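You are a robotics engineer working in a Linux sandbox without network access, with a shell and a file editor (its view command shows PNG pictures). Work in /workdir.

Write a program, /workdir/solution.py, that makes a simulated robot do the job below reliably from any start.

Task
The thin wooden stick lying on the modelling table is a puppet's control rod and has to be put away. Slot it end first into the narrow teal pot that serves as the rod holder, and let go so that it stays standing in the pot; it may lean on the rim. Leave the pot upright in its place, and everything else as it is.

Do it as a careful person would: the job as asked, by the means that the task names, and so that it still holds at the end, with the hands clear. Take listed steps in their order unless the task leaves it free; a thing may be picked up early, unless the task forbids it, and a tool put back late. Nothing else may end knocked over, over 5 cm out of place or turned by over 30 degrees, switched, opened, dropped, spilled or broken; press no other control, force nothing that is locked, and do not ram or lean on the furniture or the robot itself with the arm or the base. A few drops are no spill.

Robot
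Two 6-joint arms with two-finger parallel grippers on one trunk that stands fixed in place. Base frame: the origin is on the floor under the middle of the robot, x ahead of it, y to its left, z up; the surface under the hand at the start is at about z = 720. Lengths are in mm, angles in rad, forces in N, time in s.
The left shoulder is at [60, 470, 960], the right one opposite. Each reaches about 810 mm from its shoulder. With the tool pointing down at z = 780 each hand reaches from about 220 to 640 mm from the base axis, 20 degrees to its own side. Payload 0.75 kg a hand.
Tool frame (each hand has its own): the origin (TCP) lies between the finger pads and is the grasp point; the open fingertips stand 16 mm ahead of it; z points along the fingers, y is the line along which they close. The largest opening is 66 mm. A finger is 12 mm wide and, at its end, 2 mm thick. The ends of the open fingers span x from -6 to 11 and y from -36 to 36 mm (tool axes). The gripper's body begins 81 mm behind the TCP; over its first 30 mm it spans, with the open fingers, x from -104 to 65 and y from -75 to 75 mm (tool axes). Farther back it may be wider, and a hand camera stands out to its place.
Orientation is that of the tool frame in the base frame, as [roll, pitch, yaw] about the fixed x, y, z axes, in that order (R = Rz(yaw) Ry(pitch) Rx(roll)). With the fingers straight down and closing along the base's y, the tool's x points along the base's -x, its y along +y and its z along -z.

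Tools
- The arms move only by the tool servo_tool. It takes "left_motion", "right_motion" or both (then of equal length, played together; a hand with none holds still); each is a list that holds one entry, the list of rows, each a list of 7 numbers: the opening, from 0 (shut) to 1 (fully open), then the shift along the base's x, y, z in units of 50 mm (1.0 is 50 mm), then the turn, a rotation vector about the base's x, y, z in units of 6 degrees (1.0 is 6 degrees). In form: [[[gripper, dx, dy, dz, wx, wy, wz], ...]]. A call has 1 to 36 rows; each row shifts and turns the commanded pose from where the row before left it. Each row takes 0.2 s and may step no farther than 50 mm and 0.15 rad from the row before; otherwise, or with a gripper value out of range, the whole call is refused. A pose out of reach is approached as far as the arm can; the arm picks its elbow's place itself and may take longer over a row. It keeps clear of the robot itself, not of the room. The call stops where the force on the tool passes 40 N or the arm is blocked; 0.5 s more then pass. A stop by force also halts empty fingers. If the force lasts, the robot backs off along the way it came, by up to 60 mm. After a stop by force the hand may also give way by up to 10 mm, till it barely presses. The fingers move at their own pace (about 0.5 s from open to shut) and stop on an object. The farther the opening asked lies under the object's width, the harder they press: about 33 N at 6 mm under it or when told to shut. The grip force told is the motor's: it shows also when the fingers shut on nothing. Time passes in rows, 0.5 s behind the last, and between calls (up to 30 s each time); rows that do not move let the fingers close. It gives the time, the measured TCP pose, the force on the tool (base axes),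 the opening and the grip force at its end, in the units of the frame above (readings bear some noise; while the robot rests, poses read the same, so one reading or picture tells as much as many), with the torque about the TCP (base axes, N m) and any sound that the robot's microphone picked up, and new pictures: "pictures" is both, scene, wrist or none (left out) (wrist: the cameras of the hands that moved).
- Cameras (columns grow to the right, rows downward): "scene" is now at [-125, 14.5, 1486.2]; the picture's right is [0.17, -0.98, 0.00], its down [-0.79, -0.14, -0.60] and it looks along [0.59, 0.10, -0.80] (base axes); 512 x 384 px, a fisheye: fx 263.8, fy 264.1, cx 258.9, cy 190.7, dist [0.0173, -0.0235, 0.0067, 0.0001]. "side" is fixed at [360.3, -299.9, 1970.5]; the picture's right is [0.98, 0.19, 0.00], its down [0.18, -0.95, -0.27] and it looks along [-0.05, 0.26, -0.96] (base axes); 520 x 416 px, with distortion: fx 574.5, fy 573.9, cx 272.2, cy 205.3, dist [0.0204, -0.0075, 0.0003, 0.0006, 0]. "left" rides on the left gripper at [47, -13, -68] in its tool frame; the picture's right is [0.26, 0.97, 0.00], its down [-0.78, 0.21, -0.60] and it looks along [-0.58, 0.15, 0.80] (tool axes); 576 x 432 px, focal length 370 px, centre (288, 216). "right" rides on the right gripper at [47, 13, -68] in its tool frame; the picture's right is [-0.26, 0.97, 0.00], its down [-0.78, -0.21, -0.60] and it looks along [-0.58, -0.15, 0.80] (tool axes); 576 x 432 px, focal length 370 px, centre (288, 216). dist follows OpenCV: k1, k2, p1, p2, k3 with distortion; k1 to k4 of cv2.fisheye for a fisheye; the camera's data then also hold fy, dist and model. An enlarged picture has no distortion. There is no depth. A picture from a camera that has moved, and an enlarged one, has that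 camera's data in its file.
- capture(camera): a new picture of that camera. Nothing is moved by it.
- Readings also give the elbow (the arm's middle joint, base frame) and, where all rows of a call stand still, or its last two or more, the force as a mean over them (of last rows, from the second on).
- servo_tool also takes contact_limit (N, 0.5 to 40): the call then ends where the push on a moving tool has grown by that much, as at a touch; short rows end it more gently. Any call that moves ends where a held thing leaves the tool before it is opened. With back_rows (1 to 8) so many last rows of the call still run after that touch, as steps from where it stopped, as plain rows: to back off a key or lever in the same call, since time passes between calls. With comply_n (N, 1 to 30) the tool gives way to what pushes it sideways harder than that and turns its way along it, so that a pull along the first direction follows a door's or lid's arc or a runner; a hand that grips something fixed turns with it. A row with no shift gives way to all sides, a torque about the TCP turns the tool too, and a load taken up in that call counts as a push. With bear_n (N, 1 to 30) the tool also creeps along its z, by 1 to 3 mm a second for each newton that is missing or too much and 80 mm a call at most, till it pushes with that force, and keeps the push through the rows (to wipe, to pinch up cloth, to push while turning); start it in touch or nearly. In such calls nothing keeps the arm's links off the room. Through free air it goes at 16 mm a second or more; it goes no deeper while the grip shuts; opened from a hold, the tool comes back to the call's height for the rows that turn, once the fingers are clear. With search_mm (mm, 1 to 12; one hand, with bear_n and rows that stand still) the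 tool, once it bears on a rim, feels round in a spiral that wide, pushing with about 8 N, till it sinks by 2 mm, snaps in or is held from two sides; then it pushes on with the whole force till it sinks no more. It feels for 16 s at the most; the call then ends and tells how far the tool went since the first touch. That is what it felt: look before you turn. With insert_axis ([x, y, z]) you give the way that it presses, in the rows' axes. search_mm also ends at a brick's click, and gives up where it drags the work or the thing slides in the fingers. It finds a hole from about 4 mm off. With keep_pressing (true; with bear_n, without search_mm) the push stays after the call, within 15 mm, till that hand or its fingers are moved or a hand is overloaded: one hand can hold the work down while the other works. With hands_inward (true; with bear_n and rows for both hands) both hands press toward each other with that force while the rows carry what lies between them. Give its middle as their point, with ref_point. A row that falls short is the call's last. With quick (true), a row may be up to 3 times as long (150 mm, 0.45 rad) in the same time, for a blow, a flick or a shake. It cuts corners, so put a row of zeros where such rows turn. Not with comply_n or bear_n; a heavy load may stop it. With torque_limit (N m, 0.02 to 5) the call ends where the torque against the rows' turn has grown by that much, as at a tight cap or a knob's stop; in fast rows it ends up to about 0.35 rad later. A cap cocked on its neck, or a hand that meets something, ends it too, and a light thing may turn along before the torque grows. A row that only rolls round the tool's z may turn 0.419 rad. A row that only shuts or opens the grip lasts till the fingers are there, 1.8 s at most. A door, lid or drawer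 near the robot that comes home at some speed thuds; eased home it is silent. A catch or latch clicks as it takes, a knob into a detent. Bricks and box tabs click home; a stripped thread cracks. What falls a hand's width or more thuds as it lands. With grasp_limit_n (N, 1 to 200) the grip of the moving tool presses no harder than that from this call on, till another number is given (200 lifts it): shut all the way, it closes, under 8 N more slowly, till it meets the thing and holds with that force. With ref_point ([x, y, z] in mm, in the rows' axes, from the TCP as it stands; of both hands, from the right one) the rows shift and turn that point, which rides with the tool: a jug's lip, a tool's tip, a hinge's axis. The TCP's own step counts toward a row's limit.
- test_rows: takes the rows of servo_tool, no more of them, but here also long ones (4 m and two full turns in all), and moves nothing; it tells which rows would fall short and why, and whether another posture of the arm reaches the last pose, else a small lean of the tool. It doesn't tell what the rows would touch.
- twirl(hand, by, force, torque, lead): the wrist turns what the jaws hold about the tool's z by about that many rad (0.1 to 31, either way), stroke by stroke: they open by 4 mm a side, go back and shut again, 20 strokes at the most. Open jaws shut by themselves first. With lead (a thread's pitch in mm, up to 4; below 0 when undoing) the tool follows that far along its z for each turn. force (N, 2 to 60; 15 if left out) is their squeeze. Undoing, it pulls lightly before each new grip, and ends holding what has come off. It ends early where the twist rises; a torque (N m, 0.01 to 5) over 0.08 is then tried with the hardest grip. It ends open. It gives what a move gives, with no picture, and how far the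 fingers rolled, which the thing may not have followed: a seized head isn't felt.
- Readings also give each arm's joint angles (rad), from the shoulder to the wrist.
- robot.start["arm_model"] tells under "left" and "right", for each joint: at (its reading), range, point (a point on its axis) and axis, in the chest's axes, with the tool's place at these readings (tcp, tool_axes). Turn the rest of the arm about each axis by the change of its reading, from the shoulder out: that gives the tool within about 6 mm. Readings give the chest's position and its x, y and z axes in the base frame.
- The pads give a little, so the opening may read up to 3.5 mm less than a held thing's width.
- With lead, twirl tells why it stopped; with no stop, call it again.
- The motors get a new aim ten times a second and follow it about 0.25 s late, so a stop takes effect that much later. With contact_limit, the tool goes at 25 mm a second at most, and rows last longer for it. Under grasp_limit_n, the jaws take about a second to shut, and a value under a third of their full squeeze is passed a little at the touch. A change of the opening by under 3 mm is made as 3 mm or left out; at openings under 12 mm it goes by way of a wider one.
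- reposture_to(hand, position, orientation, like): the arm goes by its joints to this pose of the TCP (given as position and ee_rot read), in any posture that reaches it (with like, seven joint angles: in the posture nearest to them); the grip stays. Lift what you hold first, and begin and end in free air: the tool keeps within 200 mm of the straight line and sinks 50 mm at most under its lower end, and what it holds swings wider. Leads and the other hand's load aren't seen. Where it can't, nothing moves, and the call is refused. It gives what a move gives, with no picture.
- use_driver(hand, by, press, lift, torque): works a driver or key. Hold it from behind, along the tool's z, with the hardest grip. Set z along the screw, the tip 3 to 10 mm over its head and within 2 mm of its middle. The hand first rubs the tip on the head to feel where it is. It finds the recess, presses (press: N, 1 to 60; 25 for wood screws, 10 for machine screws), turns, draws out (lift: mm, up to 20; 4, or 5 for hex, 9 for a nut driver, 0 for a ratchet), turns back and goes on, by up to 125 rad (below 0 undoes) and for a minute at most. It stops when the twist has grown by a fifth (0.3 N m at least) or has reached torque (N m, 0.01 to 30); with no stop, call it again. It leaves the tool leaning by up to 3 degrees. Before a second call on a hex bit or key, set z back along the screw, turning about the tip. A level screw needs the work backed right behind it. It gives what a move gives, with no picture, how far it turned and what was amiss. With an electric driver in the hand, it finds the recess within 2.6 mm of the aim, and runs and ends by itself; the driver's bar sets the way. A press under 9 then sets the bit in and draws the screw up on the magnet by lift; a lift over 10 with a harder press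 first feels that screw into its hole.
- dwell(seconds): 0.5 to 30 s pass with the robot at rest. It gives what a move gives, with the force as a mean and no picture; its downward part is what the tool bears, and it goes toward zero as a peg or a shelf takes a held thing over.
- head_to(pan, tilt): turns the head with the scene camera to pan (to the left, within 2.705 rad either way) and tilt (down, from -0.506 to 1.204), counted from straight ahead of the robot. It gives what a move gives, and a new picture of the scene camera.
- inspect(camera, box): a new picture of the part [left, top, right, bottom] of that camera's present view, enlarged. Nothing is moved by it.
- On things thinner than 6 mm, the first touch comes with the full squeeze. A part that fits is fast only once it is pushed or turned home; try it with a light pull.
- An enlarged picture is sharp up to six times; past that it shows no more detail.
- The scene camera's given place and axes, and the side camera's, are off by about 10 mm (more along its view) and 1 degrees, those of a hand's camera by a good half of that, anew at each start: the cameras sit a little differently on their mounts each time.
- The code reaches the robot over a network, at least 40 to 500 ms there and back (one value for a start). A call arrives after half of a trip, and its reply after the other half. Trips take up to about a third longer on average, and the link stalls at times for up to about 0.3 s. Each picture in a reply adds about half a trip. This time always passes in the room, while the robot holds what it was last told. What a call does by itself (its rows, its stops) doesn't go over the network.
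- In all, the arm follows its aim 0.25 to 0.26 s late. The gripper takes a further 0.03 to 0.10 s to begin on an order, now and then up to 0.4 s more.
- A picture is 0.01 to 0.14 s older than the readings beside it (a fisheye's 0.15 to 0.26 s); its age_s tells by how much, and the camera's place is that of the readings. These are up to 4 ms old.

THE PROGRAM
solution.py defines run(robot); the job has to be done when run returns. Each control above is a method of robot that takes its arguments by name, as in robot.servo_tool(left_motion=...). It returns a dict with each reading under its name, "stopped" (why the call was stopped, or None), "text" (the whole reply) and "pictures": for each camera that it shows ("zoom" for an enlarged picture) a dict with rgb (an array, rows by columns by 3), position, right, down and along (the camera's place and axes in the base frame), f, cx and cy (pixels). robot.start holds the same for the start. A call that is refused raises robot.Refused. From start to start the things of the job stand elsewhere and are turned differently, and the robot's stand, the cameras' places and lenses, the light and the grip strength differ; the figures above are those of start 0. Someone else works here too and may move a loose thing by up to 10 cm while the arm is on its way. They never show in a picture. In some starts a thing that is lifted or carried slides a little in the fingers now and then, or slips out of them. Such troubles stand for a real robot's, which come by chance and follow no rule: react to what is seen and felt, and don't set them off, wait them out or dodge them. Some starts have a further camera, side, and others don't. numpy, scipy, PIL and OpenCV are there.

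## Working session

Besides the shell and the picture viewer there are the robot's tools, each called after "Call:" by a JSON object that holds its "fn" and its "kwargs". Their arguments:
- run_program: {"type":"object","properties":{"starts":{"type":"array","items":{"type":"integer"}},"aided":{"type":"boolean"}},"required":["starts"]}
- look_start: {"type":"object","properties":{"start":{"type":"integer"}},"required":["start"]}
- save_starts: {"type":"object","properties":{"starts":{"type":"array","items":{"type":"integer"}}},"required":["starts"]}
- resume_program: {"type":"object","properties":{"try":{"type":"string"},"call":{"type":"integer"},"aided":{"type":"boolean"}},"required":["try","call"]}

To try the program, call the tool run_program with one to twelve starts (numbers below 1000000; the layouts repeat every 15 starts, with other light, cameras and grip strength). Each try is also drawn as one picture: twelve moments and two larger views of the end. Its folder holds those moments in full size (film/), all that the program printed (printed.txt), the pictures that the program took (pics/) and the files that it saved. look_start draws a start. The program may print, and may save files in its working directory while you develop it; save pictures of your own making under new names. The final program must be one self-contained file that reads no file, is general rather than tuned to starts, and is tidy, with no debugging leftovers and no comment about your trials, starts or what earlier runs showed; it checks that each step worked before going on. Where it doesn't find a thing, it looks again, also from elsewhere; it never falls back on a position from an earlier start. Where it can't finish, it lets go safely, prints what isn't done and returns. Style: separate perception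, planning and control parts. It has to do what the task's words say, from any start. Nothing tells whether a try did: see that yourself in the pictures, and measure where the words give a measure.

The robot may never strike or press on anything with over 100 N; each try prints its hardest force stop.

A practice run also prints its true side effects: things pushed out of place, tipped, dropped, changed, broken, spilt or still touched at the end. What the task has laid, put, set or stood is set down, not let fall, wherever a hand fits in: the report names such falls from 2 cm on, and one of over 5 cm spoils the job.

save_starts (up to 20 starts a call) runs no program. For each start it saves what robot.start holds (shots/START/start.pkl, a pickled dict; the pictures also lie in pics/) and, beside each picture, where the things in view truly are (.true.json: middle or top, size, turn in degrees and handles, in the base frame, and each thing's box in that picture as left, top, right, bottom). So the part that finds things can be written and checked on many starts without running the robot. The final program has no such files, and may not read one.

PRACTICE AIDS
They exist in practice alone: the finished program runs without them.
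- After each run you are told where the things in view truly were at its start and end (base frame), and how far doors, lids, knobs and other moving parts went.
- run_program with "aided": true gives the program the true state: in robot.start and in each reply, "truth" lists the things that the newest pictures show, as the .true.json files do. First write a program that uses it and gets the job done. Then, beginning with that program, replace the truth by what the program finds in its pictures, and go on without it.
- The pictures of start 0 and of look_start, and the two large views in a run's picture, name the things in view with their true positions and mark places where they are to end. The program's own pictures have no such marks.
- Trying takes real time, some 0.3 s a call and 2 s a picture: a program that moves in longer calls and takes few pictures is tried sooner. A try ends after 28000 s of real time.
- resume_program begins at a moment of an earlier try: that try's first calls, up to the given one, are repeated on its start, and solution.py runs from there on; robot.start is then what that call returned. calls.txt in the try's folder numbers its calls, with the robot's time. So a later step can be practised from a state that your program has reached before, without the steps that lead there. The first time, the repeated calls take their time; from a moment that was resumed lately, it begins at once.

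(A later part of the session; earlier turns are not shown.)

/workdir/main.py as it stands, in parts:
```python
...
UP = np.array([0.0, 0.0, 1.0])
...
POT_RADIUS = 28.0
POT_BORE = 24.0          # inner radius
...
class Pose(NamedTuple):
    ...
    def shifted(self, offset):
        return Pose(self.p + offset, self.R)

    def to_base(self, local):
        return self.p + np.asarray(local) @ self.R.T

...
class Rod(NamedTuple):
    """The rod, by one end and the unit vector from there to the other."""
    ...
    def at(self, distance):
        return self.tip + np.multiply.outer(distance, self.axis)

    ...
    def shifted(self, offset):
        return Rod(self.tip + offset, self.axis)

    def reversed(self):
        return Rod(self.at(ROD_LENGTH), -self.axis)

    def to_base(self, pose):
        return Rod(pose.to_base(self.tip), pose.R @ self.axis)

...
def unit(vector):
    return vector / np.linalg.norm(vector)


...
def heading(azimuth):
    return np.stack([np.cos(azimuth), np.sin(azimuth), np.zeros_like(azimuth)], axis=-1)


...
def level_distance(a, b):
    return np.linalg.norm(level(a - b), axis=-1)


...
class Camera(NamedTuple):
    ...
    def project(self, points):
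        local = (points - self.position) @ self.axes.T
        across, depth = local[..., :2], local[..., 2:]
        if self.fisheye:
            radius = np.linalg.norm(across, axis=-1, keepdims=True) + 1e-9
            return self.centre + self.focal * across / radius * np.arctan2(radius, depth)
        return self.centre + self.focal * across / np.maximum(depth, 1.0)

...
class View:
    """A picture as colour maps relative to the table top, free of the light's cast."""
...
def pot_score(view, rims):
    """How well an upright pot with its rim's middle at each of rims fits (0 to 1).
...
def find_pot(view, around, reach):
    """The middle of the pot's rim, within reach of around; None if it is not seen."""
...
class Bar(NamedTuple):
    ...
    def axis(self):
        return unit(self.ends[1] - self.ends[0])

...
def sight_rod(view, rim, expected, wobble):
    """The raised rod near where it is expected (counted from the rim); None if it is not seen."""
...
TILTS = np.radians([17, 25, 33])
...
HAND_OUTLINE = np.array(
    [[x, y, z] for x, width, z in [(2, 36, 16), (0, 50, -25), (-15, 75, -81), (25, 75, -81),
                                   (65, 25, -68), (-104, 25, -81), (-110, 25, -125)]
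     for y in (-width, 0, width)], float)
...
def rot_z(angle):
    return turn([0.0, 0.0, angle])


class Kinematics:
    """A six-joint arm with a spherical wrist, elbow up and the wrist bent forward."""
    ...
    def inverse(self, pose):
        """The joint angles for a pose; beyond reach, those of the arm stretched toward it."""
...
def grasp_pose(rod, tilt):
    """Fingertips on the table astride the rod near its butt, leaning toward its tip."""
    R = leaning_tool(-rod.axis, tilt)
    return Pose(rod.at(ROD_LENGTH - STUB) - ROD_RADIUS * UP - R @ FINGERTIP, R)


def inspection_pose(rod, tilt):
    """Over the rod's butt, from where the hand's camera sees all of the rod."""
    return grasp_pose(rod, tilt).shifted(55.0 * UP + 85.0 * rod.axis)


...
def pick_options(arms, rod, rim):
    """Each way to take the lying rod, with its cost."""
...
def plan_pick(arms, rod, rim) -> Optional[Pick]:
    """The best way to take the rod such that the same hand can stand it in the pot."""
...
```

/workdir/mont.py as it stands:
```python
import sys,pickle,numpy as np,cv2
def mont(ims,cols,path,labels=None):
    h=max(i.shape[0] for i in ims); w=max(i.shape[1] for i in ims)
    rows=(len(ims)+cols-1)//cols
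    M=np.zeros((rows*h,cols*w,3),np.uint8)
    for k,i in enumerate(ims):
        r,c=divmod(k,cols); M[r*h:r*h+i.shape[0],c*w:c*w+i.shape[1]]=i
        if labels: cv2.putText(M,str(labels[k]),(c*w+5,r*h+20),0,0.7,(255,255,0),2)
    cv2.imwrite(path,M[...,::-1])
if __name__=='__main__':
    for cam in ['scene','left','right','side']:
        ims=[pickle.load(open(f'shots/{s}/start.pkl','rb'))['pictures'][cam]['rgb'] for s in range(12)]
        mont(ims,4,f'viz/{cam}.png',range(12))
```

```bash
cd /workdir && ls runs && sed -n '40,200p' runs/005_start8/trace.txt | cut -c1-220
```

```text
002_start0
003_start0
003_start2
004_start0
004_start1
004_start2
005_start10
005_start11
005_start12
005_start13
005_start14
005_start3
005_start4
005_start5
005_start6
005_start7
005_start8
005_start9
   #34 r n3 d[0. 0. 0.] -> [400.8, -87.6, 738.4] F[-1.1, -0.9, 3.0] w6.3 
gripped [ 0.05 -0.92  0.76] 6.3
   #35 r n6 d[ 0.  0. 80.] -> [397.2, -91.5, 802.3] F[-2.4, -1.6, -9.3] w6.3 
   #36 r n36 d[ 88. 160. 160.] -> [488.7, 75.2, 975.7] F[-14.0, -12.9, 2.5] w6.3 
   #37 r n5 d[16.  2.  9.] -> [505.8, 76.1, 984.1] F[-7.4, -7.3, 3.5] w6.3 
   #38 inspect scene | stick [511.0, 88.0, 943.0] yaw 88.0 tilt 3 z [858.0, 1028.0] pot [499.0, 68.0]
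   #39 l n32 d[179. -19.  -9.] -> [507.4, 315.0, 1041.2] F[-20.1, 3.6, -8.7] w65.9 
   #40 inspect scene | stick [512.0, 87.0, 943.0] yaw 88.0 tilt 3 z [858.0, 1028.0] pot [499.0, 68.0]
   #41 capture left | stick [512.0, 87.0, 943.0] yaw 88.0 tilt 3 z [858.0, 1028.0] pot [499.0, 68.0]
measure [array([1, 0]), array([1, 0])] tip [14.   15.49 60.7 ] axis [-0.    0.05  1.  ] miss 0.3 change [14.51 15.96  3.23] rim [507.5   82.75 800.  ]
   #42 r n2 d[-14. -15. -16.] -> [493.8, 61.5, 947.4] F[13.9, 15.1, -6.2] w6.3 
   #43 r n2 d[-2. -1. 21.] -> [494.3, 59.8, 968.6] F[16.5, 14.8, -5.7] w6.3 
   #44 inspect scene | stick [498.0, 71.0, 926.0] yaw 88.0 tilt 4 z [841.0, 1011.0] pot [499.0, 68.0]
   #45 capture left | stick [498.0, 71.0, 926.0] yaw 88.0 tilt 4 z [841.0, 1011.0] pot [499.0, 68.0]
measure [array([1, 1]), array([1, 0])] tip [-1.63 -2.46 44.91] axis [-0.01  0.06  1.  ] miss 0.1 change [-3.77 -1.82 -0.26] rim [507.51  82.7  800.  ]
   #46 r n2 d[  1.   2. -15.] -> [495.5, 60.8, 972.7] F[-0.3, -0.3, 1.0] w6.3 
   #47 r n2 d[ -1.  -0. -15.] -> [495.0, 59.3, 967.4] F[2.1, 2.7, 5.1] w6.3 
   #48 r n2 d[ -2.  -0. -15.] -> [494.0, 59.4, 952.8] F[2.7, 3.4, 4.9] w6.3 
   #49 r n2 d[ -2.  -0. -15.] -> [492.4, 59.3, 938.3] F[2.0, 3.0, 5.4] w6.3 
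   #50 r n1 d[-0.  0. -8.] -> [491.5, 59.3, 929.8] F[1.5, 1.3, 4.4] w6.3 
   #51 inspect scene | stick [495.0, 71.0, 884.0] yaw 88.0 tilt 3 z [799.0, 969.0] pot [499.0, 68.0]
   #52 capture left | stick [495.0, 71.0, 884.0] yaw 88.0 tilt 3 z [799.0, 969.0] pot [499.0, 68.0]
measure [array([1, 1]), array([0, 1])] tip [-19.04  -6.56  41.49] axis [-0.19  0.03  0.98] miss 10.8 change [-18.51  -6.41  34.44] rim [507.49  82.79 800.  ]
   #53 r n2 d[ 13.   5. -15.] -> [500.4, 64.1, 907.0] F[-14.4, -12.1, 5.0] w6.3 
   #54 r n2 d[  8.   2. -15.] -> [506.0, 66.9, 893.3] F[-12.3, -11.9, 5.4] w6.3 
   #55 r n2 d[  4.  -0. -15.] -> [511.7, 67.0, 876.6] F[-12.2, -11.7, 7.3] w6.3 
   #56 r n1 d[ -0.  -0. -13.] -> [511.4, 66.6, 863.2] F[-13.5, -12.1, 7.3] w6.3 
   #57 inspect scene | stick [514.0, 77.0, 817.0] yaw 89.0 tilt 4 z [732.0, 902.0] pot [499.0, 68.0]
   #58 capture left | stick [514.0, 77.0, 817.0] yaw 89.0 tilt 4 z [732.0, 902.0] pot [499.0, 68.0]
measure [array([0, 1]), array([0, 0])] tip [ 21.09   5.5  -45.78] axis [-0.14  0.04  0.99] miss 1.6 change [ 20.66   6.13 -20.52] rim [506.82  83.1  800.  ]
   #59 r n2 d[-15.  -4. -15.] -> [504.2, 62.2, 855.1] F[14.5, 13.1, 0.2] w6.5 
   #60 r n1 d[-11.  -2.  -8.] -> [495.8, 59.4, 854.9] F[13.7, 11.1, 3.5] w6.8 
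   #61 r n1 d[-6. -0. -8.] -> [489.6, 60.7, 853.8] F[12.5, 10.3, 7.1] w7.4 
   #62 r n1 d[-3. -2. -7.] -> [487.6, 60.1, 852.8] F[9.5, 8.6, 10.9] w7.8 
   #63 r n1 d[-2. -2. -7.] -> [486.2, 59.2, 851.9] F[7.8, 5.4, 13.4] w7.8 
   #64 r n1 d[-1. -2. -6.] -> [477.0, 55.3, 820.8] F[1.1, 2.2, -0.2] w0.0 stopped in row 1 (right hand): the held thing left the tool; the commanded pose is now the measured one
Setback: the right arm stopped in row 1 (right hand): the held thing left the tool; the commanded pose is now the measured one.
   #65 l n31 d[-178.   24.  -21.] -> [332.0, 338.4, 1022.7] F[12.4, -5.3, 4.5] w65.9 
   #66 r n4 d[  0.   0. 139.] -> [478.0, 57.4, 942.2] F[-0.9, -2.1, -7.6] w0.0 
   #67 r n34 d[-148. -396.   78.] -> [335.4, -334.3, 1047.8] F[12.4, 7.1, 3.2] w65.5 
   #68 head_to  | stick [502.0, 88.0, 802.0] yaw -93.0 tilt 27 z [724.0, 879.0] pot [499.0, 68.0]
   #69 inspect scene | stick [502.0, 88.0, 802.0] yaw -93.0 tilt 27 z [724.0, 879.0] pot [499.0, 68.0]
   #70 inspect scene | stick [502.0, 88.0, 802.0] yaw -93.0 tilt 27 z [724.0, 879.0] pot [499.0, 68.0]
Done: the rod stands in the pot.
```

```bash
cd /workdir && cat > dv.py <<'EOF'
import pickle,sys,numpy as np,cv2
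from main import *
from mont import mont
np.set_printoptions(precision=2,suppress=True,linewidth=170)
def load(run):
    import glob
    return pickle.load(open(glob.glob(f'runs/{run}/log.pkl')[0],'rb'))
def pic(log,n): return list(log[n-1][2]['pictures'].values())[0]
def truth(log,n): return {t['name']:t for t in log[n-1][2].get('truth') or []}
def draw(p,around,reach=150,over=True):
    v=View(p,around);im=p['rgb'].copy()
    if over:
        im[v.wood]=(im[v.wood]*.5+np.array([255,0,255])*.5).astype(np.uint8)
        im[v.black]=(im[v.black]*.5+np.array([0,0,255])*.5).astype(np.uint8)
    r=find_pot(v,around,reach)
    if r is not None and over:
        for rad,dz in((POT_RADIUS,0),(POT_BORE,0),(POT_RADIUS,-80)):
            cv2.polylines(im,[(v.camera.project(r+rad*heading(np.linspace(0,6.283,40))+dz*UP)*16).astype(np.int32)],True,(255,255,0),1,cv2.LINE_AA,4)
    return im,v,r
if __name__=='__main__':
    start,log=load(sys.argv[1]);around=np.array([*map(float,sys.argv[2].split(',')),800.]);ims=[];names=[]
    for n in map(int,sys.argv[3:]):
        ims.append(pic(log,n)['rgb']);names.append(str(n))
        im,v,r=draw(pic(log,n),around);ims.append(im);names.append(str(n));print(n,r,None if r is None else np.ravel(pot_score(v,r[None])),v.camera.position,pic(log,n)['rgb'].shape)
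    mont(ims,2 if len(ims)<=4 else 4,'viz/a.png',names)
EOF
python3 dv.py 005_start8 500,70 51 52
```

```text
51 [518.89  84.13 787.38] [0.91 0.74] [-122.5    0.2 1487.7] (512, 512, 3)
52 [478.26  56.9  794.84] [0.91 0.58] [ 497.1  377.6 1097. ] (432, 576, 3)
```

View /workdir/viz/a.png

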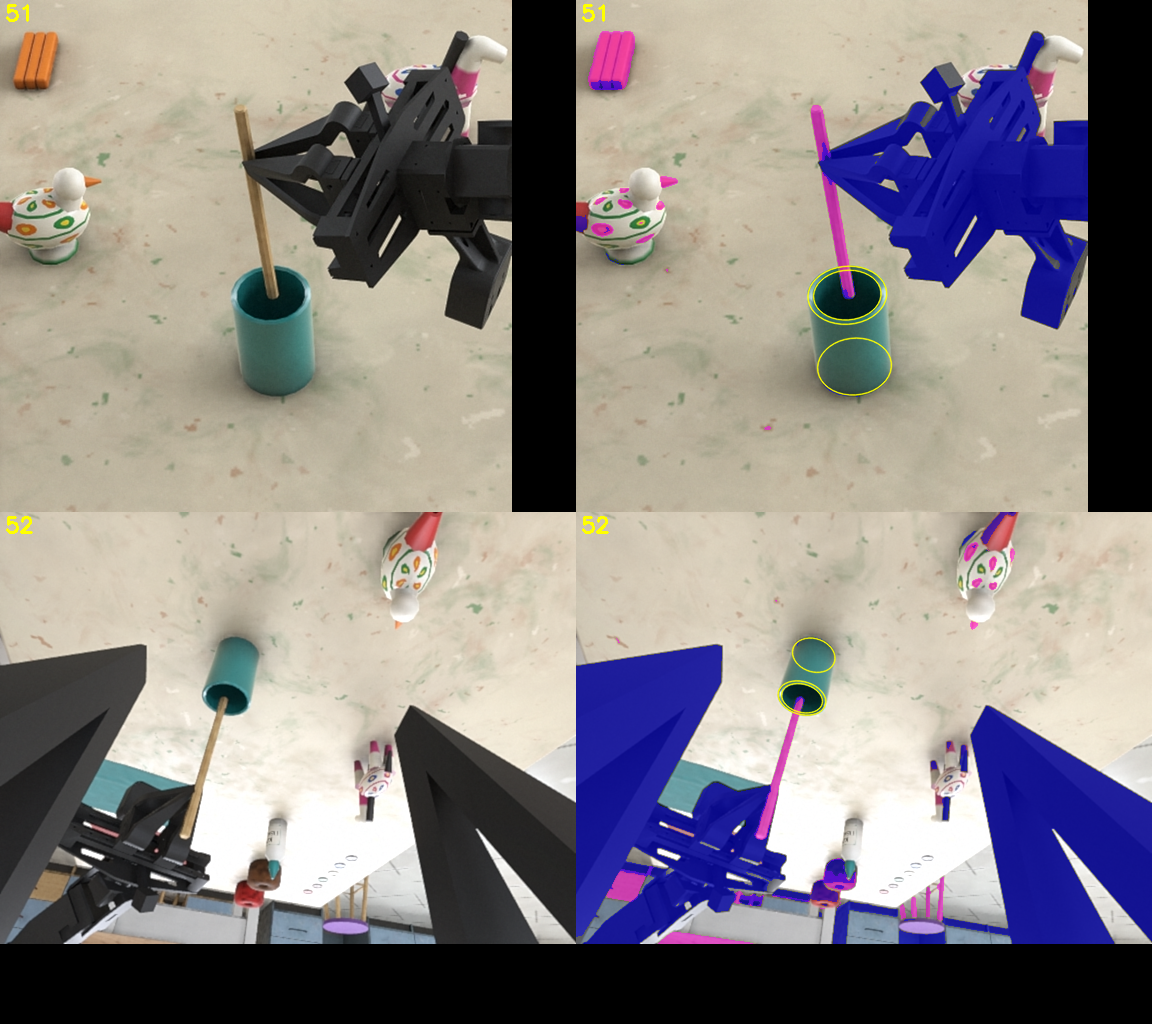

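```bash
cd /workdir && cat > k6.py <<'EOF'
from dv import *
start,log=load('005_start8')
print(truth(log,52)['stirring stick']); print(truth(log,52)['stirrer pot'])
exp=Rod(np.array([-.5,-.15,7.]),unit(np.array([-.01,.06,1])))
for n in (40,41,44,45,51,52):
    v=View(pic(log,n),np.array([507,82,800.]));r=find_pot(v,np.array([507,82,800.]),160)
    e=exp if n>50 else Rod(np.array([0,0,57. if n<42 else 45]),exp.axis)
    s=sight_rod(v,r,e,0.01)
    print(n,s.bar.ends.round(),s.bar.free,round(s.bar.length), v.camera.project(s.bar.ends+r).round().tolist())
EOF
python3 k6.py; grep -h measure runs/00[45]*/trace.txt | cut -c1-170 | sed 's/array//g' | awk '{print}' | head -120
```

```text
{'name': 'stirring stick', 'centre': [495.0, 71.0, 884.0], 'size': [8.0, 8.0, 170.0], 'yaw': 88.0, 'tilt': 3, 'foot_top_z': [799.0, 969.0]}
{'name': 'stirrer pot', 'centre': [499.0, 68.0, 760.0], 'size': [56.0, 56.0, 80.0], 'yaw': 11.0, 'tilt': 0, 'foot_top_z': [720.0, 800.0]}
40 [[ -3.  13.  72.]
 [ -4.  22. 245.]] [ True False] 173 [[244.0, 224.0], [202.0, 6.0]]
41 [[ 16.  -2.  46.]
 [ 18.  10. 244.]] [ True False] 198 [[233.0, 221.0], [193.0, 402.0]]
44 [[  1.  -3.  38.]
 [ -1.   8. 216.]] [ True  True] 178 [[271.0, 256.0], [231.0, 46.0]]
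45 [[ -1.   0.  45.]
 [  3.  13. 267.]] [ True False] 222 [[218.0, 215.0], [164.0, 431.0]]
51 [[ -0.  -2.  -2.]
 [ -2.   7. 172.]] [ True  True] 174 [[273.0, 296.0], [239.0, 106.0]]
52 [[ -2.  -1.  -2.]
 [ -2.  13. 228.]] [ True  True] 231 [[224.0, 185.0], [165.0, 391.0]]
measure [([1, 0]), ([1, 1])] tip [61.52  0.55 66.44] axis [-0.06 -0.05  1.  ] miss 1.1 change [56.59 -2.87  4.08] rim [549.75 -52.27 800.  ]
measure [([1, 1]), ([1, 0])] tip [-1.31 -0.64 46.33] axis [-0.03 -0.    1.  ] miss 0.7 change [-1.7   0.06  3.59] rim [549.51 -52.22 800.  ]
measure [([0, 1]), ([0, 0])] tip [ 3.81 -2.06  6.15] axis [-0.08 -0.01  1.  ] miss 0.3 change [ 4.02 -1.2  -0.67] rim [549.63 -52.19 800.  ]
measure [([0, 1]), ([0, 0])] tip [  2.68  -0.81 -25.78] axis [-0.09 -0.01  1.  ] miss 0.2 change [ 2.74 -1.09 -2.33] rim [549.7  -52.33 800.  ]
measure [([0, 1]), ([0, 0])] tip [  0.66  -2.47 -67.39] axis [-0.08 -0.    1.  ] miss 0.2 change [ 2.44 -0.72 -3.12] rim [549.43 -52.37 800.  ]
measure [([0, 1]), ([0, 0])] tip [  0.85  -1.81 -74.65] axis [-0.07 -0.    1.  ] miss 0.3 change [ 0.71 -2.75 -1.19] rim [549.89 -52.18 800.  ]
measure [([1, 0]), ([1, 1])] tip [ 9.57 -8.83 55.37] axis [-0.03  0.11  0.99] miss 0.5 change [  7.03 -13.5   -3.41] rim [608.56 -70.97 800.  ]
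measure [([1, 1]), ([1, 0])] tip [ 2.72 -1.33 35.12] axis [0.03 0.03 1.  ] miss 0.7 change [1.84 1.22 4.41] rim [608.65 -71.23 800.  ]
measure [([1, 1]), ([1, 1])] tip [ 2.56 -1.18  9.08] axis [0.04 0.02 1.  ] miss 1.6 change [ 0.73  0.63 -0.16] rim [608.37 -70.97 800.  ]
measure [([0, 1]), ([0, 1])] tip [ -0.27   0.38 -22.63] axis [0.03 0.02 1.  ] miss 0.2 change [ 0.29 -0.23 -0.06] rim [608.46 -71.46 800.  ]
measure [([0, 1]), ([0, 1])] tip [  0.94   0.01 -60.91] axis [0.03 0.03 1.  ] miss 0.2 change [ 1.42 -0.61 -0.69] rim [608.28 -71.04 800.  ]
measure [([0, 1]), ([0, 1])] tip [  1.93   0.84 -73.78] axis [0.02 0.03 1.  ] miss 0.2 change [ 0.12 -1.01 -0.19] rim [608.46 -70.9  800.  ]
measure [([1, 1]), ([1, 0])] tip [-4.9   9.87 59.5 ] axis [0.01 0.09 1.  ] miss 0.6 change [-7.34 13.43  1.73] rim [484.27 103.45 800.  ]
measure [([0, 1]), ([1, 0])] tip [-3.3  -1.81 25.51] axis [0.02 0.03 1.  ] miss 0.1 change [-3.14 -2.73 -4.74] rim [483.93 103.51 800.  ]
measure [([1, 1]), ([1, 0])] tip [-2.52 -4.27  5.35] axis [0.01 0.04 1.  ] miss 1.0 change [0.64 0.31 0.64] rim [484.25 103.62 800.  ]
measure [([0, 1]), ([0, 0])] tip [  0.68  -2.7  -26.87] axis [0.02 0.05 1.  ] miss 0.1 change [-0.94 -0.9  -2.04] rim [483.9  103.45 800.  ]
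measure [([0, 1]), ([0, 0])] tip [ -1.72  -1.08 -62.79] axis [0.03 0.05 1.  ] miss 0.1 change [-0.81 -0.43 -1.73] rim [484.56 103.59 800.  ]
measure [([0, 1]), ([0, 0])] tip [ -2.4    1.48 -75.57] axis [0.03 0.05 1.  ] miss 0.2 change [-1.64 -0.    1.16] rim [483.55 103.36 800.  ]
measure [([1, 0]), ([1, 1])] tip [28.36  8.58 51.52] axis [0.01 0.03 1.  ] miss 0.3 change [23.15 10.42  1.69] rim [589.59  83.73 800.  ]
measure [([1, 1]), ([1, 0])] tip [-1.23  0.83 42.94] axis [0.   0.03 1.  ] miss 0.3 change [-1.05 -0.56  0.17] rim [589.67  83.5  800.  ]
measure [([1, 1]), ([1, 1])] tip [ 4.39 -0.96  6.4 ] axis [-0.04 -0.    1.  ] miss 0.4 change [2.3  1.34 0.05] rim [589.39  84.01 800.  ]
measure [([0, 1]), ([0, 1])] tip [  1.25   1.   -23.67] axis [-0.04 -0.    1.  ] miss 0.1 change [ 2.08  0.09 -1.07] rim [589.81  83.82 800.  ]
measure [([0, 1]), ([0, 1])] tip [ -0.76  -1.11 -64.61] axis [-0.03  0.01  1.  ] miss 0.1 change [ 0.09  0.09 -1.02] rim [588.48  84.28 800.  ]
measure [([0, 1]), ([0, 1])] tip [ -1.14   0.46 -75.78] axis [-0.03  0.01  1.  ] miss 0.1 change [ 1.15 -0.58 -0.43] rim [589.76  83.32 800.  ]
measure [([1, 0]), ([1, 0])] tip [ 4.99 16.09 79.28] axis [-0.04 -0.08  1.  ] miss 0.3 change [ 2.91 17.2   6.25] rim [561.63 192.69 800.  ]
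measure [([1, 1]), ([1, 1])] tip [ 8.07  4.34 30.36] axis [ 0.03 -0.01  1.  ] miss 2.4 change [ 6.46  1.34 -1.18] rim [561.69 192.59 800.  ]
measure [([1, 1]), ([1, 1])] tip [-1.54  0.7  27.85] axis [ 0.02 -0.01  1.  ] miss 1.1 change [-0.61  0.26  0.37] rim [561.37 192.38 800.  ]
measure [([1, 1]), ([0, 1])] tip [1.33 1.27 8.3 ] axis [-0.03 -0.01  1.  ] miss 0.6 change [1.33 1.24 1.5 ] rim [561.77 192.58 800.  ]
measure [([0, 1]), ([0, 1])] tip [  2.24   2.19 -23.21] axis [-0.07 -0.02  1.  ] miss 0.3 change [2.96 1.89 2.04] rim [561.84 192.49 800.  ]
measure [([0, 1]), ([0, 1])] tip [  0.83   1.9  -65.44] axis [-0.06 -0.02  1.  ] miss 0.4 change [ 3.49  1.13 -2.55] rim [561.88 192.4  800.  ]
measure [([0, 1]), ([0, 1])] tip [  2.16   1.09 -66.47] axis [-0.06 -0.03  1.  ] miss 0.3 change [-0.38  2.5  -0.04] rim [561.77 192.7  800.  ]
measure [([1, 0]), ([1, 0])] tip [  9.86 -13.11  66.72] axis [ 0.02 -0.02  1.  ] miss 0.1 change [  4.84 -16.41   2.16] rim [ 555.44 -112.26  800.  ]
measure [([1, 1]), ([1, 1])] tip [ 3.15 -2.28 30.66] axis [ 0.05 -0.03  1.  ] miss 0.6 change [ 2.48 -1.94  0.98] rim [ 555.4  -112.19  800.  ]
measure [([1, 1]), ([0, 0])] tip [ 0.96 -1.37  6.08] axis [ 0.02 -0.02  1.  ] miss 0.1 change [ 0.8  -0.26 -2.49] rim [ 555.69 -111.35  800.  ]
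measure [([0, 1]), ([0, 1])] tip [  0.47   0.08 -24.72] axis [ 0.04 -0.01  1.  ] miss 0.1 change [ 1.16 -0.37 -0.41] rim [ 555.41 -111.78  800.  ]
measure [([0, 1]), ([0, 1])] tip [ -1.42  -1.45 -61.69] axis [ 0.04 -0.01  1.  ] miss 0.1 change [ 1.13 -0.75 -2.9 ] rim [ 555.36 -111.65  800.  ]
measure [([0, 1]), ([0, 1])] tip [ -0.54  -1.34 -73.51] axis [ 0.03 -0.    1.  ] miss 0.2 change [ 0.91 -2.   -0.65] rim [ 555.55 -111.58  800.  ]
measure [([1, 1]), ([1, 0])] tip [-10.15 -11.27  63.77] axis [0.01 0.08 1.  ] miss 0.3 change [-14.27  -9.02   5.4 ] rim [535.32  87.31 800.  ]
measure [([0, 1]), ([1, 0])] tip [-2.08 -2.27 30.52] axis [-0.01  0.08  1.  ] miss 0.2 change [-0.02 -1.88  1.1 ] rim [535.3   87.37 800.  ]
measure [([1, 1]), ([0, 1])] tip [1.1  1.71 9.01] axis [-0.02  0.07  1.  ] miss 0.1 change [-0.55 -0.63 -1.8 ] rim [535.28  87.44 800.  ]
measure [([0, 1]), ([0, 0])] tip [ -2.01  -2.12 -25.88] axis [-0.01  0.08  1.  ] miss 0.1 change [-0.14 -1.18 -2.18] rim [535.59  87.14 800.  ]
measure [([0, 1]), ([0, 0])] tip [  0.26  -3.29 -61.58] axis [-0.    0.09  1.  ] miss 0.1 change [ 0.29 -1.18 -1.82] rim [534.9   87.66 800.  ]
measure [([0, 1]), ([0, 0])] tip [  1.54  -2.73 -74.42] axis [-0.01  0.1   1.  ] miss 0.2 change [-0.4  -1.49 -0.35] rim [534.88  87.22 800.  ]
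measure [([1, 1]), ([1, 0])] tip [  1.67 -18.5   58.42] axis [-0.02  0.04  1.  ] miss 0.5 change [ -6.24 -20.1   -3.51] rim [541.02 -79.22 800.  ]
measure [([1, 1]), ([1, 1])] tip [ 2.6   0.86 31.79] axis [-0.03  0.05  1.  ] miss 1.0 change [1.85 0.93 2.91] rim [540.92 -79.1  800.  ]
measure [([1, 0]), ([1, 0])] tip [0.01 1.15 9.05] axis [-0.05  0.05  1.  ] miss 0.9 change [-1.15 -0.59 -1.71] rim [541.14 -79.23 800.  ]
measure [([0, 1]), ([0, 1])] tip [ -2.92  -2.45 -29.9 ] axis [-0.04  0.06  1.  ] miss 0.3 change [-0.65 -1.61 -2.86] rim [541.05 -79.17 800.  ]
measure [([0, 1]), ([0, 1])] tip [ -0.13  -2.79 -61.6 ] axis [-0.02  0.07  1.  ] miss 0.3 change [ 0.37 -0.83 -1.33] rim [540.94 -78.89 800.  ]
measure [([0, 1]), ([0, 1])] tip [  0.92  -2.19 -75.26] axis [-0.02  0.08  1.  ] miss 0.5 change [-1.63 -2.47  0.62] rim [539.94 -78.73 800.  ]
   #25 r n6 d[ 0.  0. 80.] -> [355.6, -100.7, 797.9] F[2.7, 2.2, -0.1] w0.0 stopped in row 6 (right hand): the held thing left the tool; the commanded pose is now the mea
Setback: the right arm stopped in row 6 (right hand): the held thing left the tool; the commanded pose is now the measured one.
measure [([1, 1]), ([1, 0])] tip [-2.92 11.57 52.35] axis [0.04 0.02 1.  ] miss 0.4 change [-4.3   8.92  8.28] rim [448.42 -23.97 800.  ]
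measure [([1, 1]), ([1, 0])] tip [-0.78 -0.18 27.32] axis [0.04 0.02 1.  ] miss 0.5 change [ 0.55  0.99 -1.08] rim [448.4  -24.25 800.  ]
measure [([1, 1]), ([1, 0])] tip [ 2.75 -2.05  6.36] axis [0.03 0.03 1.  ] miss 0.4 change [ 1.15  0.15 -2.73] rim [448.38 -23.77 800.  ]
measure [([0, 1]), ([0, 0])] tip [ -0.39  -0.34 -25.1 ] axis [0.04 0.03 1.  ] miss 0.1 change [ 0.68 -0.36 -1.45] rim [448.36 -24.05 800.  ]
measure [([0, 1]), ([0, 0])] tip [ -2.94  -2.27 -60.24] axis [0.05 0.04 1.  ] miss 0.1 change [-0.02 -0.53 -1.68] rim [448.34 -23.82 800.  ]
measure [([0, 1]), ([0, 0])] tip [ -2.99  -1.19 -75.56] axis [0.05 0.05 1.  ] miss 0.4 change [-0.25 -3.43 -1.03] rim [448.31 -24.1  800.  ]
measure [([1, 1]), ([1, 0])] tip [ 3.26 12.1  63.36] axis [-0.05  0.06  1.  ] miss 0.3 change [-3.09  9.67  3.2 ] rim [ 559.12 -127.72  800.  ]
measure [([1, 1]), ([1, 0])] tip [ 0.63  1.04 32.77] axis [-0.06  0.06  1.  ] miss 0.3 change [1.44 0.31 1.91] rim [ 559.09 -127.54  800.  ]
measure [([1, 1]), ([1, 0])] tip [-0.25 -0.79  6.63] axis [-0.06  0.06  1.  ] miss 0.7 change [-0.31 -0.15 -0.54] rim [ 559.07 -127.49  800.  ]
measure [([0, 1]), ([0, 1])] tip [ -0.09  -1.43 -24.73] axis [-0.05  0.06  1.  ] miss 0.0 change [ 0.49 -0.56 -0.94] rim [ 559.43 -127.72  800.  ]
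measure [([0, 1]), ([0, 1])] tip [ -1.87  -2.69 -60.64] axis [-0.04  0.07  1.  ] miss 0.1 change [ 1.   -0.78 -1.51] rim [ 559.41 -127.65  800.  ]
measure [([0, 1]), ([0, 1])] tip [ -2.04  -1.76 -75.58] axis [-0.04  0.07  1.  ] miss 0.2 change [-0.93 -1.03  0.83] rim [ 559.05 -127.35  800.  ]
measure [([1, 0]), ([1, 0])] tip [14.   15.49 60.7 ] axis [-0.    0.05  1.  ] miss 0.3 change [14.51 15.96  3.23] rim [507.5   82.75 800.  ]
measure [([1, 1]), ([1, 0])] tip [-1.63 -2.46 44.91] axis [-0.01  0.06  1.  ] miss 0.1 change [-3.77 -1.82 -0.26] rim [507.51  82.7  800.  ]
measure [([1, 1]), ([0, 1])] tip [-19.04  -6.56  41.49] axis [-0.19  0.03  0.98] miss 10.8 change [-18.51  -6.41  34.44] rim [507.49  82.79 800.  ]
measure [([0, 1]), ([0, 0])] tip [ 21.09   5.5  -45.78] axis [-0.14  0.04  0.99] miss 1.6 change [ 20.66   6.13 -20.52] rim [506.82  83.1  800.  ]
   #64 r n1 d[-1. -2. -6.] -> [477.0, 55.3, 820.8] F[1.1, 2.2, -0.2] w0.0 stopped in row 1 (right hand): the held thing left the tool; the commanded pose is now the measu
Setback: the right arm stopped in row 1 (right hand): the held thing left the tool; the commanded pose is now the measured one.
measure [([1, 0]), ([1, 1])] tip [ 30.74 -21.02  64.26] axis [-0.05  0.15  0.99] miss 1.3 change [ 23.16 -21.77   3.24] rim [635.    31.14 800.  ]
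measure [([1, 1]), ([1, 1])] tip [-2.06 -4.23 39.79] axis [-0.02  0.06  1.  ] miss 1.1 change [-2.35 -4.22 -3.12] rim [634.73  31.33 800.  ]
measure [([0, 1]), ([0, 1])] tip [-4.66 -1.94  5.9 ] axis [-0.05  0.04  1.  ] miss 0.3 change [-4.33 -1.81 -3.16] rim [634.83  31.52 800.  ]
measure [([0, 1]), ([0, 1])] tip [ -2.31   0.35 -26.75] axis [-0.04  0.05  1.  ] miss 0.2 change [ 0.2  -1.39 -2.07] rim [634.56  31.21 800.  ]
measure [([0, 1]), ([0, 1])] tip [ -0.74  -0.94 -62.36] axis [-0.03  0.06  1.  ] miss 0.1 change [-1.16 -1.16 -1.67] rim [634.06  31.53 800.  ]
measure [([0, 1]), ([0, 1])] tip [ -0.44  -0.41 -76.18] axis [-0.03  0.05  1.  ] miss 0.3 change [ 0.05 -0.56 -1.71] rim [634.65  31.82 800.  ]
```

```bash
cd /workdir && cat > k7.py <<'EOF'
from dv import *
import glob,json
for d in sorted(glob.glob('runs/00[45]*')):
    start,log=load(d[5:])
    things={}
    for r in [start]+[l[2] for l in log]:
        for t in r.get('truth') or []: things.setdefault(t['name'],t)
    if d.endswith('start0'):
        for t in things.values(): print(t)
    best={}
    for name,kw,r in log:
        if name!='servo_tool': continue
        for s in('left','right'):
            P=Pose(np.array(r[s+'_position']),Rotation.from_euler('xyz',r[s+'_ee_rot']).as_matrix())
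            pts=P.to_base(HAND_OUTLINE)
            for n,t in things.items():
                if 'stirr' in n or 'centre' not in t: continue
                c=np.array(t['centre']);h=np.array(t['size'])/2
                loc=(pts-c)@rot_z(np.radians(t['yaw']))
                dd=np.linalg.norm(np.maximum(np.abs(loc)-h,0),axis=1).min()
                best[n]=min(best.get(n,999),dd)
    pot=np.array(things['stirrer pot']['centre'])
    bird=[t for n,t in things.items() if 'bird' in n]
    b=min(bird,key=lambda t:t['centre'][1])
    print(d[5:],'pot',pot[:2],'pot-bird',(pot-b['centre'])[:2],{k:round(v) for k,v in sorted(best.items(),key=lambda kv:kv[1])[:2]})
EOF
python3 k7.py
```

```text
{'name': 'stirring stick', 'centre': [360.0, -105.0, 724.0], 'size': [8.0, 8.0, 170.0], 'yaw': 0.0, 'tilt': 90, 'foot_top_z': [720.0, 728.0]}
{'name': 'stirrer pot', 'centre': [471.0, 123.0, 760.0], 'size': [56.0, 56.0, 80.0], 'yaw': 99.0, 'tilt': 0, 'foot_top_z': [720.0, 800.0]}
{'name': 'soft clay lump', 'centre': [378.0, 452.0, 737.0], 'corners': [[403.0, 475.0, 735.0], [361.0, 480.0, 735.0], [363.0, 420.0, 736.0], [400.0, 428.0, 734.0]], 'top_z': 757.0}
{'name': 'clay bird whistle', 'centre': [615.0, 404.0, 757.0], 'size': [102.0, 40.0, 75.0], 'yaw': -79.0, 'tilt': 0, 'foot_top_z': [720.0, 795.0]}
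{'name': 'chintz square', 'centre': [382.0, -372.0, 721.0], 'corners': [[500.0, -274.0, 721.0], [282.0, -249.0, 721.0], [257.0, -465.0, 721.0], [476.0, -491.0, 722.0]], 'top_z': 722.0, 'own_corners': [[282.0, -249.0, 721.0], [257.0, -465.0, 721.0], [476.0, -491.0, 722.0], [500.0, -274.0, 721.0]], 'lies_open': 1.0}
{'name': 'glue bottle', 'centre': [680.0, -350.0, 780.0], 'size': [42.0, 40.0, 120.0], 'yaw': -90.0, 'tilt': 0, 'foot_top_z': [720.0, 840.0]}
{'name': 'felt square', 'centre': [402.0, -652.0, 720.0], 'corners': [[532.0, -755.0, 721.0], [503.0, -518.0, 721.0], [263.0, -545.0, 721.0], [292.0, -781.0, 721.0]], 'top_z': 723.0, 'own_corners': [[263.0, -545.0, 721.0], [292.0, -781.0, 721.0], [532.0, -755.0, 721.0], [503.0, -518.0, 721.0]], 'lies_open': 1.0}
{'name': 'puppet pony', 'centre': [750.0, -63.0, 775.0], 'size': [98.0, 38.0, 110.0], 'yaw': -90.0, 'tilt': 0, 'foot_top_z': [720.0, 830.0]}
{'name': 'plasticine bar', 'centre': [853.0, 299.0, 726.0], 'size': [30.0, 70.0, 12.0], 'yaw': -90.0, 'tilt': 0, 'foot_top_z': [720.0, 732.0]}Traceback (most recent call last):
  File "/workdir/k7.py", line 18, in <module>
    c=np.array(t['centre']);h=np.array(t['size'])/2
                                       ~^^^^^^^^
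KeyError: 'size'
```

```bash
cd /workdir && cat > k8.py <<'EOF'
from dv import *
import time
from multiprocessing import Pool
start,log=load('005_start8')
arms={s:Kinematics(start,s) for s in('left','right')}
rng=np.random.default_rng(0)
cases=[]
while len(cases)<600:
    rim=np.array([rng.uniform(440,660),rng.uniform(-150,190),800])
    c=np.array([rng.uniform(270,640),rng.uniform(-280,250),724]);a=heading(rng.uniform(0,6.283))
    rod=Rod(c-85*a,a)
    if level_distance(rod.at(np.linspace(0,170,30)),rim).min()<32: continue
    cases.append((rod,rim))
def f(c):
    t=time.process_time();p=plan_pick(arms,*c);n=len(list(pick_options(arms,*c)));return p is not None,n,time.process_time()-t
with Pool(8) as P: res=P.map(f,cases)
print(np.mean([r[0] for r in res]),np.max([r[2] for r in res]))
for c,r in zip(cases,res):
    if not r[0]: print(c[0].at(85)[:2].round(),round(np.degrees(np.arctan2(*c[0].axis[1::-1]))%180),c[1][:2].round(),r[1])
EOF
nproc; python3 k8.py | head -70
```

```text
2
0.8066666666666666 0.3514957999999999
[633.  83.] 54 [524. 189.] 0
[ 615. -219.] 82 [602.  92.] 3
[630. 192.] 116 [651. -99.] 3
[627.  18.] 93 [516.  -4.] 0
[ 387. -183.] 137 [516. 188.] 6
[625. 211.] 89 [619.  77.] 0
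[607.  18.] 28 [477. -16.] 0
[556. 238.] 32 [ 566. -148.] 3
[569. -21.] 176 [567. -83.] 0
[ 608. -245.] 121 [573.  73.] 0
[ 565. -161.] 130 [616. -40.] 0
[608. -28.] 131 [551. 106.] 0
[549. -47.] 32 [478. -17.] 0
[ 476. -162.] 21 [634. 118.] 3
[ 620. -194.] 127 [449. -84.] 0
[633.  25.] 174 [651.  94.] 0
[599.  55.] 128 [624. 115.] 0
[630.  76.] 11 [593. -84.] 0
[521. -85.] 27 [597. 137.] 3
[ 413. -193.] 136 [564. 168.] 6
[635. -53.] 123 [524.  42.] 0
[ 577. -142.] 55 [660. 114.] 3
[ 333. -201.] 44 [578. 154.] 0
[601. -36.] 92 [644.  11.] 0
[ 574. -188.] 127 [549.  11.] 0
[ 424. -183.] 102 [532. 186.] 5
[608. 131.] 71 [ 619. -120.] 0
[ 275. -221.] 58 [486.  57.] 0
[ 614. -153.] 97 [ 518. -146.] 0
[ 354. -263.] 65 [620. 154.] 6
[ 554. -107.] 128 [441.  76.] 0
[ 360. -267.] 57 [623. 110.] 6
[599. -86.] 123 [554.  26.] 0
[ 611. -102.] 95 [647.  37.] 0
[ 606. -123.] 154 [653.  69.] 0
[581. -75.] 113 [493. 123.] 0
[ 299. -224.] 128 [590. 111.] 6
[ 586. -223.] 105 [640. 131.] 3
[305. 234.] 60 [642. -99.] 6
[ 619. -221.] 97 [626. -60.] 0
[592. -94.] 156 [444. -70.] 0
[ 592. -109.] 174 [469. -62.] 0
[590. 114.] 72 [623. -15.] 0
[ 417. -217.] 114 [591. 112.] 6
[636.  92.] 146 [516.  85.] 0
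[ 379. -250.] 85 [583. 117.] 6
[ 564. -200.] 122 [ 487. -104.] 0
[639.  67.] 166 [ 568. -115.] 1
[359. 237.] 29 [ 565. -141.] 6
[ 301. -200.] 45 [451. -74.] 0
[417. -81.] 5 [601. 169.] 3
[ 447. -261.] 87 [632. 147.] 5
[283. 151.] 121 [614. 178.] 1
[605. -60.] 98 [639.  51.] 0
[532. 199.] 142 [ 660. -123.] 2
[620.  64.] 133 [624. 143.] 0
[342. 237.] 27 [ 629. -146.] 6
[621. -87.] 154 [616.  66.] 0
[ 634. -255.] 122 [474. -49.] 0
[ 625. -217.] 136 [476.  26.] 0
[634.  94.] 71 [525.  54.] 0
[588.  98.] 54 [ 557. -115.] 0
[ 402. -134.] 83 [573. 159.] 3
[334. 167.] 162 [641. -97.] 4
[ 526. -232.] 177 [567. 151.] 3
[585. -52.] 123 [602.  75.] 0
[ 629. -185.] 120 [ 637. -121.] 0
[408.  64.] 119 [ 616. -108.] 3
[618.  63.] 32 [532. -27.] 0
```

```bash
cd /workdir && sed -i "s/if 'stirr' in n or 'centre' not in t: continue/if 'stirr' in n or 'size' not in t: continue/" k7.py && sed -i "s/for t in things.values(): print(t)/pass/" k7.py && python3 k7.py; cat > k9.py <<'EOF'
from dv import *
import glob
for d in sorted(glob.glob('runs/00[45]*')):
    start,log=load(d[5:]);last=None;out=[]
    for r in [start]+[l[2] for l in log]:
        for t in r.get('truth') or []:
            if t['name']=='stirring stick' and t['tilt']>85 and t['centre'][2]<726:
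                k=(t['centre'][:2],t['yaw'])
                if last is None or np.abs(np.array(k[0])-last[0]).max()>3: out.append(k);last=k
    print(d[5:],out)
start,log=load('005_start8')
K=Kinematics(start,'right');print(K.low,K.high)
for c,yaw in (((333,-201),44),((275,-221),58),((301,-200),45),((549,-47),32),((554,-107),128),((565,-161),130),((569,-21),176)):
    a=heading(np.radians(yaw));rod=Rod(np.array([*c,724.])-85*a,a)
    for way in (rod,rod.reversed()):
        g,l=grasp_pose(way,TILTS[0]),inspection_pose(way,TILTS[0])
        print(c,yaw,[np.minimum(K.inverse(p)-K.low,K.high-K.inverse(p)).round(1).tolist() for p in (l.shifted(100*UP),l,g)])
EOF
python3 k9.py
```

```text
004_start0 pot [471. 123.] pot-bird [-144. -281.] {'clay bird whistle': 187, 'puppet pony': 274}
004_start1 pot [642.  66.] pot-bird [  27. -338.] {'puppet pony': 112, 'clay bird whistle': 119}
004_start2 pot [ 547. -102.] pot-bird [ -68. -506.] {'glue bottle': 144, 'puppet pony': 149}
005_start10 pot [508. -44.] pot-bird [-115. -302.] {'glue bottle': 194, 'puppet pony': 206}
005_start11 pot [596. -59.] pot-bird [ -19. -413.] {'puppet pony': 94, 'glue bottle': 147}
005_start12 pot [490.  90.] pot-bird [-175. -314.] {'glue bottle': 234, 'puppet pony': 244}
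005_start13 pot [571.  71.] pot-bird [ -94. -283.] {'puppet pony': 210, 'glue bottle': 221}
005_start14 pot [554. 175.] pot-bird [ -69. -133.] {'clay bird whistle': 79, 'puppet pony': 216}
005_start3 pot [ 552. -101.] pot-bird [ -71. -309.] {'puppet pony': 152, 'glue bottle': 180}
005_start4 pot [548.  99.] pot-bird [ -75. -159.] {'clay bird whistle': 126, 'puppet pony': 148}
005_start5 pot [557. -66.] pot-bird [ -66. -324.] {'puppet pony': 149, 'glue bottle': 161}
005_start6 pot [457. -35.] pot-bird [-166. -343.] {'glue bottle': 203, 'puppet pony': 240}
005_start7 pot [ 571. -136.] pot-bird [ -52. -344.] {'puppet pony': 138, 'glue bottle': 152}
005_start8 pot [499.  68.] pot-bird [-124. -190.] {'clay bird whistle': 164, 'puppet pony': 186}
005_start9 pot [612.  52.] pot-bird [ -53. -302.] {'glue bottle': 137, 'puppet pony': 148}
004_start0 [([360.0, -105.0], 0.0)]
004_start1 [([360.0, -105.0], 0.0)]
004_start2 [([360.0, -105.0], 0.0)]
005_start10 [([360.0, -105.0], 0.0)]
005_start11 [([360.0, -155.0], 0.0)]
005_start12 [([410.0, -105.0], 0.0)]
005_start13 [([410.0, -155.0], 0.0)]
005_start14 [([360.0, -55.0], 0.0)]
005_start3 [([360.0, -155.0], 0.0), ([348.0, -65.0], 1.0)]
005_start4 [([360.0, -105.0], 0.0), ([433.0, -108.0], 180.0)]
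005_start5 [([360.0, -105.0], 0.0)]
005_start6 [([360.0, -55.0], 0.0), ([358.0, -63.0], 1.0), ([362.0, -63.0], 1.0)]
005_start7 [([360.0, -155.0], 0.0), ([417.0, -194.0], 0.0)]
005_start8 [([360.0, -105.0], 0.0), ([402.0, -42.0], 0.0)]
005_start9 [([410.0, -155.0], 0.0), ([459.0, -183.0], 0.0), ([468.0, -188.0], 0.0), ([463.0, -188.0], 0.0)]
[-3.05 -1.82  0.35 -3.05  0.1  -3.05] [3.05 1.22 3.11 3.05 2.2  3.05]
(333, -201) 44 [[2.3, 0.4, 0.4, 3.1, 0.4, -0.1], [2.3, 0.2, 0.6, 3.1, 0.7, -0.1], [2.3, 0.4, 1.1, 3.1, 1.0, -0.1]]
(333, -201) 44 [[2.3, 1.5, 0.6, 3.0, 0.5, 3.0], [2.3, 1.2, 0.4, 3.0, 0.0, 3.0], [2.3, 0.8, 0.8, 3.0, -0.0, 3.0]]
(275, -221) 58 [[2.1, 0.6, 0.9, 3.0, 0.6, 0.0], [2.1, 0.5, 1.0, 3.0, 0.9, 0.0], [2.2, 0.6, 1.3, 3.0, 0.9, 0.0]]
(275, -221) 58 [[2.4, 1.3, 0.4, 2.9, 0.6, 2.6], [2.4, 1.3, 0.3, 2.2, 0.0, 1.9], [2.3, 0.9, 0.6, 0.8, -0.0, 0.6]]
(301, -200) 45 [[2.2, 0.5, 0.6, 3.0, 0.5, -0.1], [2.2, 0.3, 0.7, 3.0, 0.7, -0.1], [2.2, 0.5, 1.3, 3.0, 1.0, -0.1]]
(301, -200) 45 [[2.2, 1.4, 0.5, 3.0, 0.6, 2.9], [2.2, 1.2, 0.4, 2.8, 0.0, 2.6], [2.2, 0.8, 0.7, 2.2, -0.1, 2.1]]
(549, -47) 32 [[2.4, -0.0, -0.2, 3.0, 0.2, 0.0], [2.4, -0.1, -0.2, 3.0, 0.3, 0.0], [2.4, -0.2, -0.2, 3.0, 0.4, 0.1]]
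(549, -47) 32 [[2.3, 0.7, 1.1, 3.0, 0.8, 2.8], [2.3, 0.6, 1.2, 2.9, 0.5, 2.8], [2.3, 0.2, 0.7, 3.0, 0.7, 2.8]]
(554, -107) 128 [[2.1, 0.0, -0.2, 2.8, 0.4, 1.3], [2.1, -0.1, -0.2, 2.8, 0.5, 1.2], [2.3, -0.2, -0.2, 2.8, 0.6, 1.3]]
(554, -107) 128 [[2.7, 0.0, -0.2, 2.8, 0.4, 1.2], [2.7, -0.1, -0.2, 2.8, 0.5, 1.2], [2.6, -0.2, -0.2, 2.8, 0.6, 1.3]]
(565, -161) 130 [[2.2, 0.1, -0.2, 2.8, 0.4, 1.4], [2.2, 0.1, 0.3, 2.8, 0.7, 1.3], [2.3, 0.0, 0.4, 2.7, 0.9, 1.4]]
(565, -161) 130 [[2.8, 0.0, -0.2, 2.8, 0.3, 1.1], [2.8, -0.1, -0.2, 2.8, 0.5, 1.1], [2.7, -0.2, -0.2, 2.8, 0.6, 1.2]]
(569, -21) 176 [[2.1, 0.4, 0.5, 2.8, 0.9, 2.0], [2.1, 0.3, 0.6, 2.8, 1.0, 1.9], [2.2, -0.2, -0.2, 2.8, 0.9, 2.1]]
(569, -21) 176 [[2.5, -0.0, -0.2, 2.9, 0.2, 0.6], [2.5, -0.1, -0.2, 2.9, 0.4, 0.6], [2.4, -0.2, -0.2, 2.9, 0.4, 0.6]]
```

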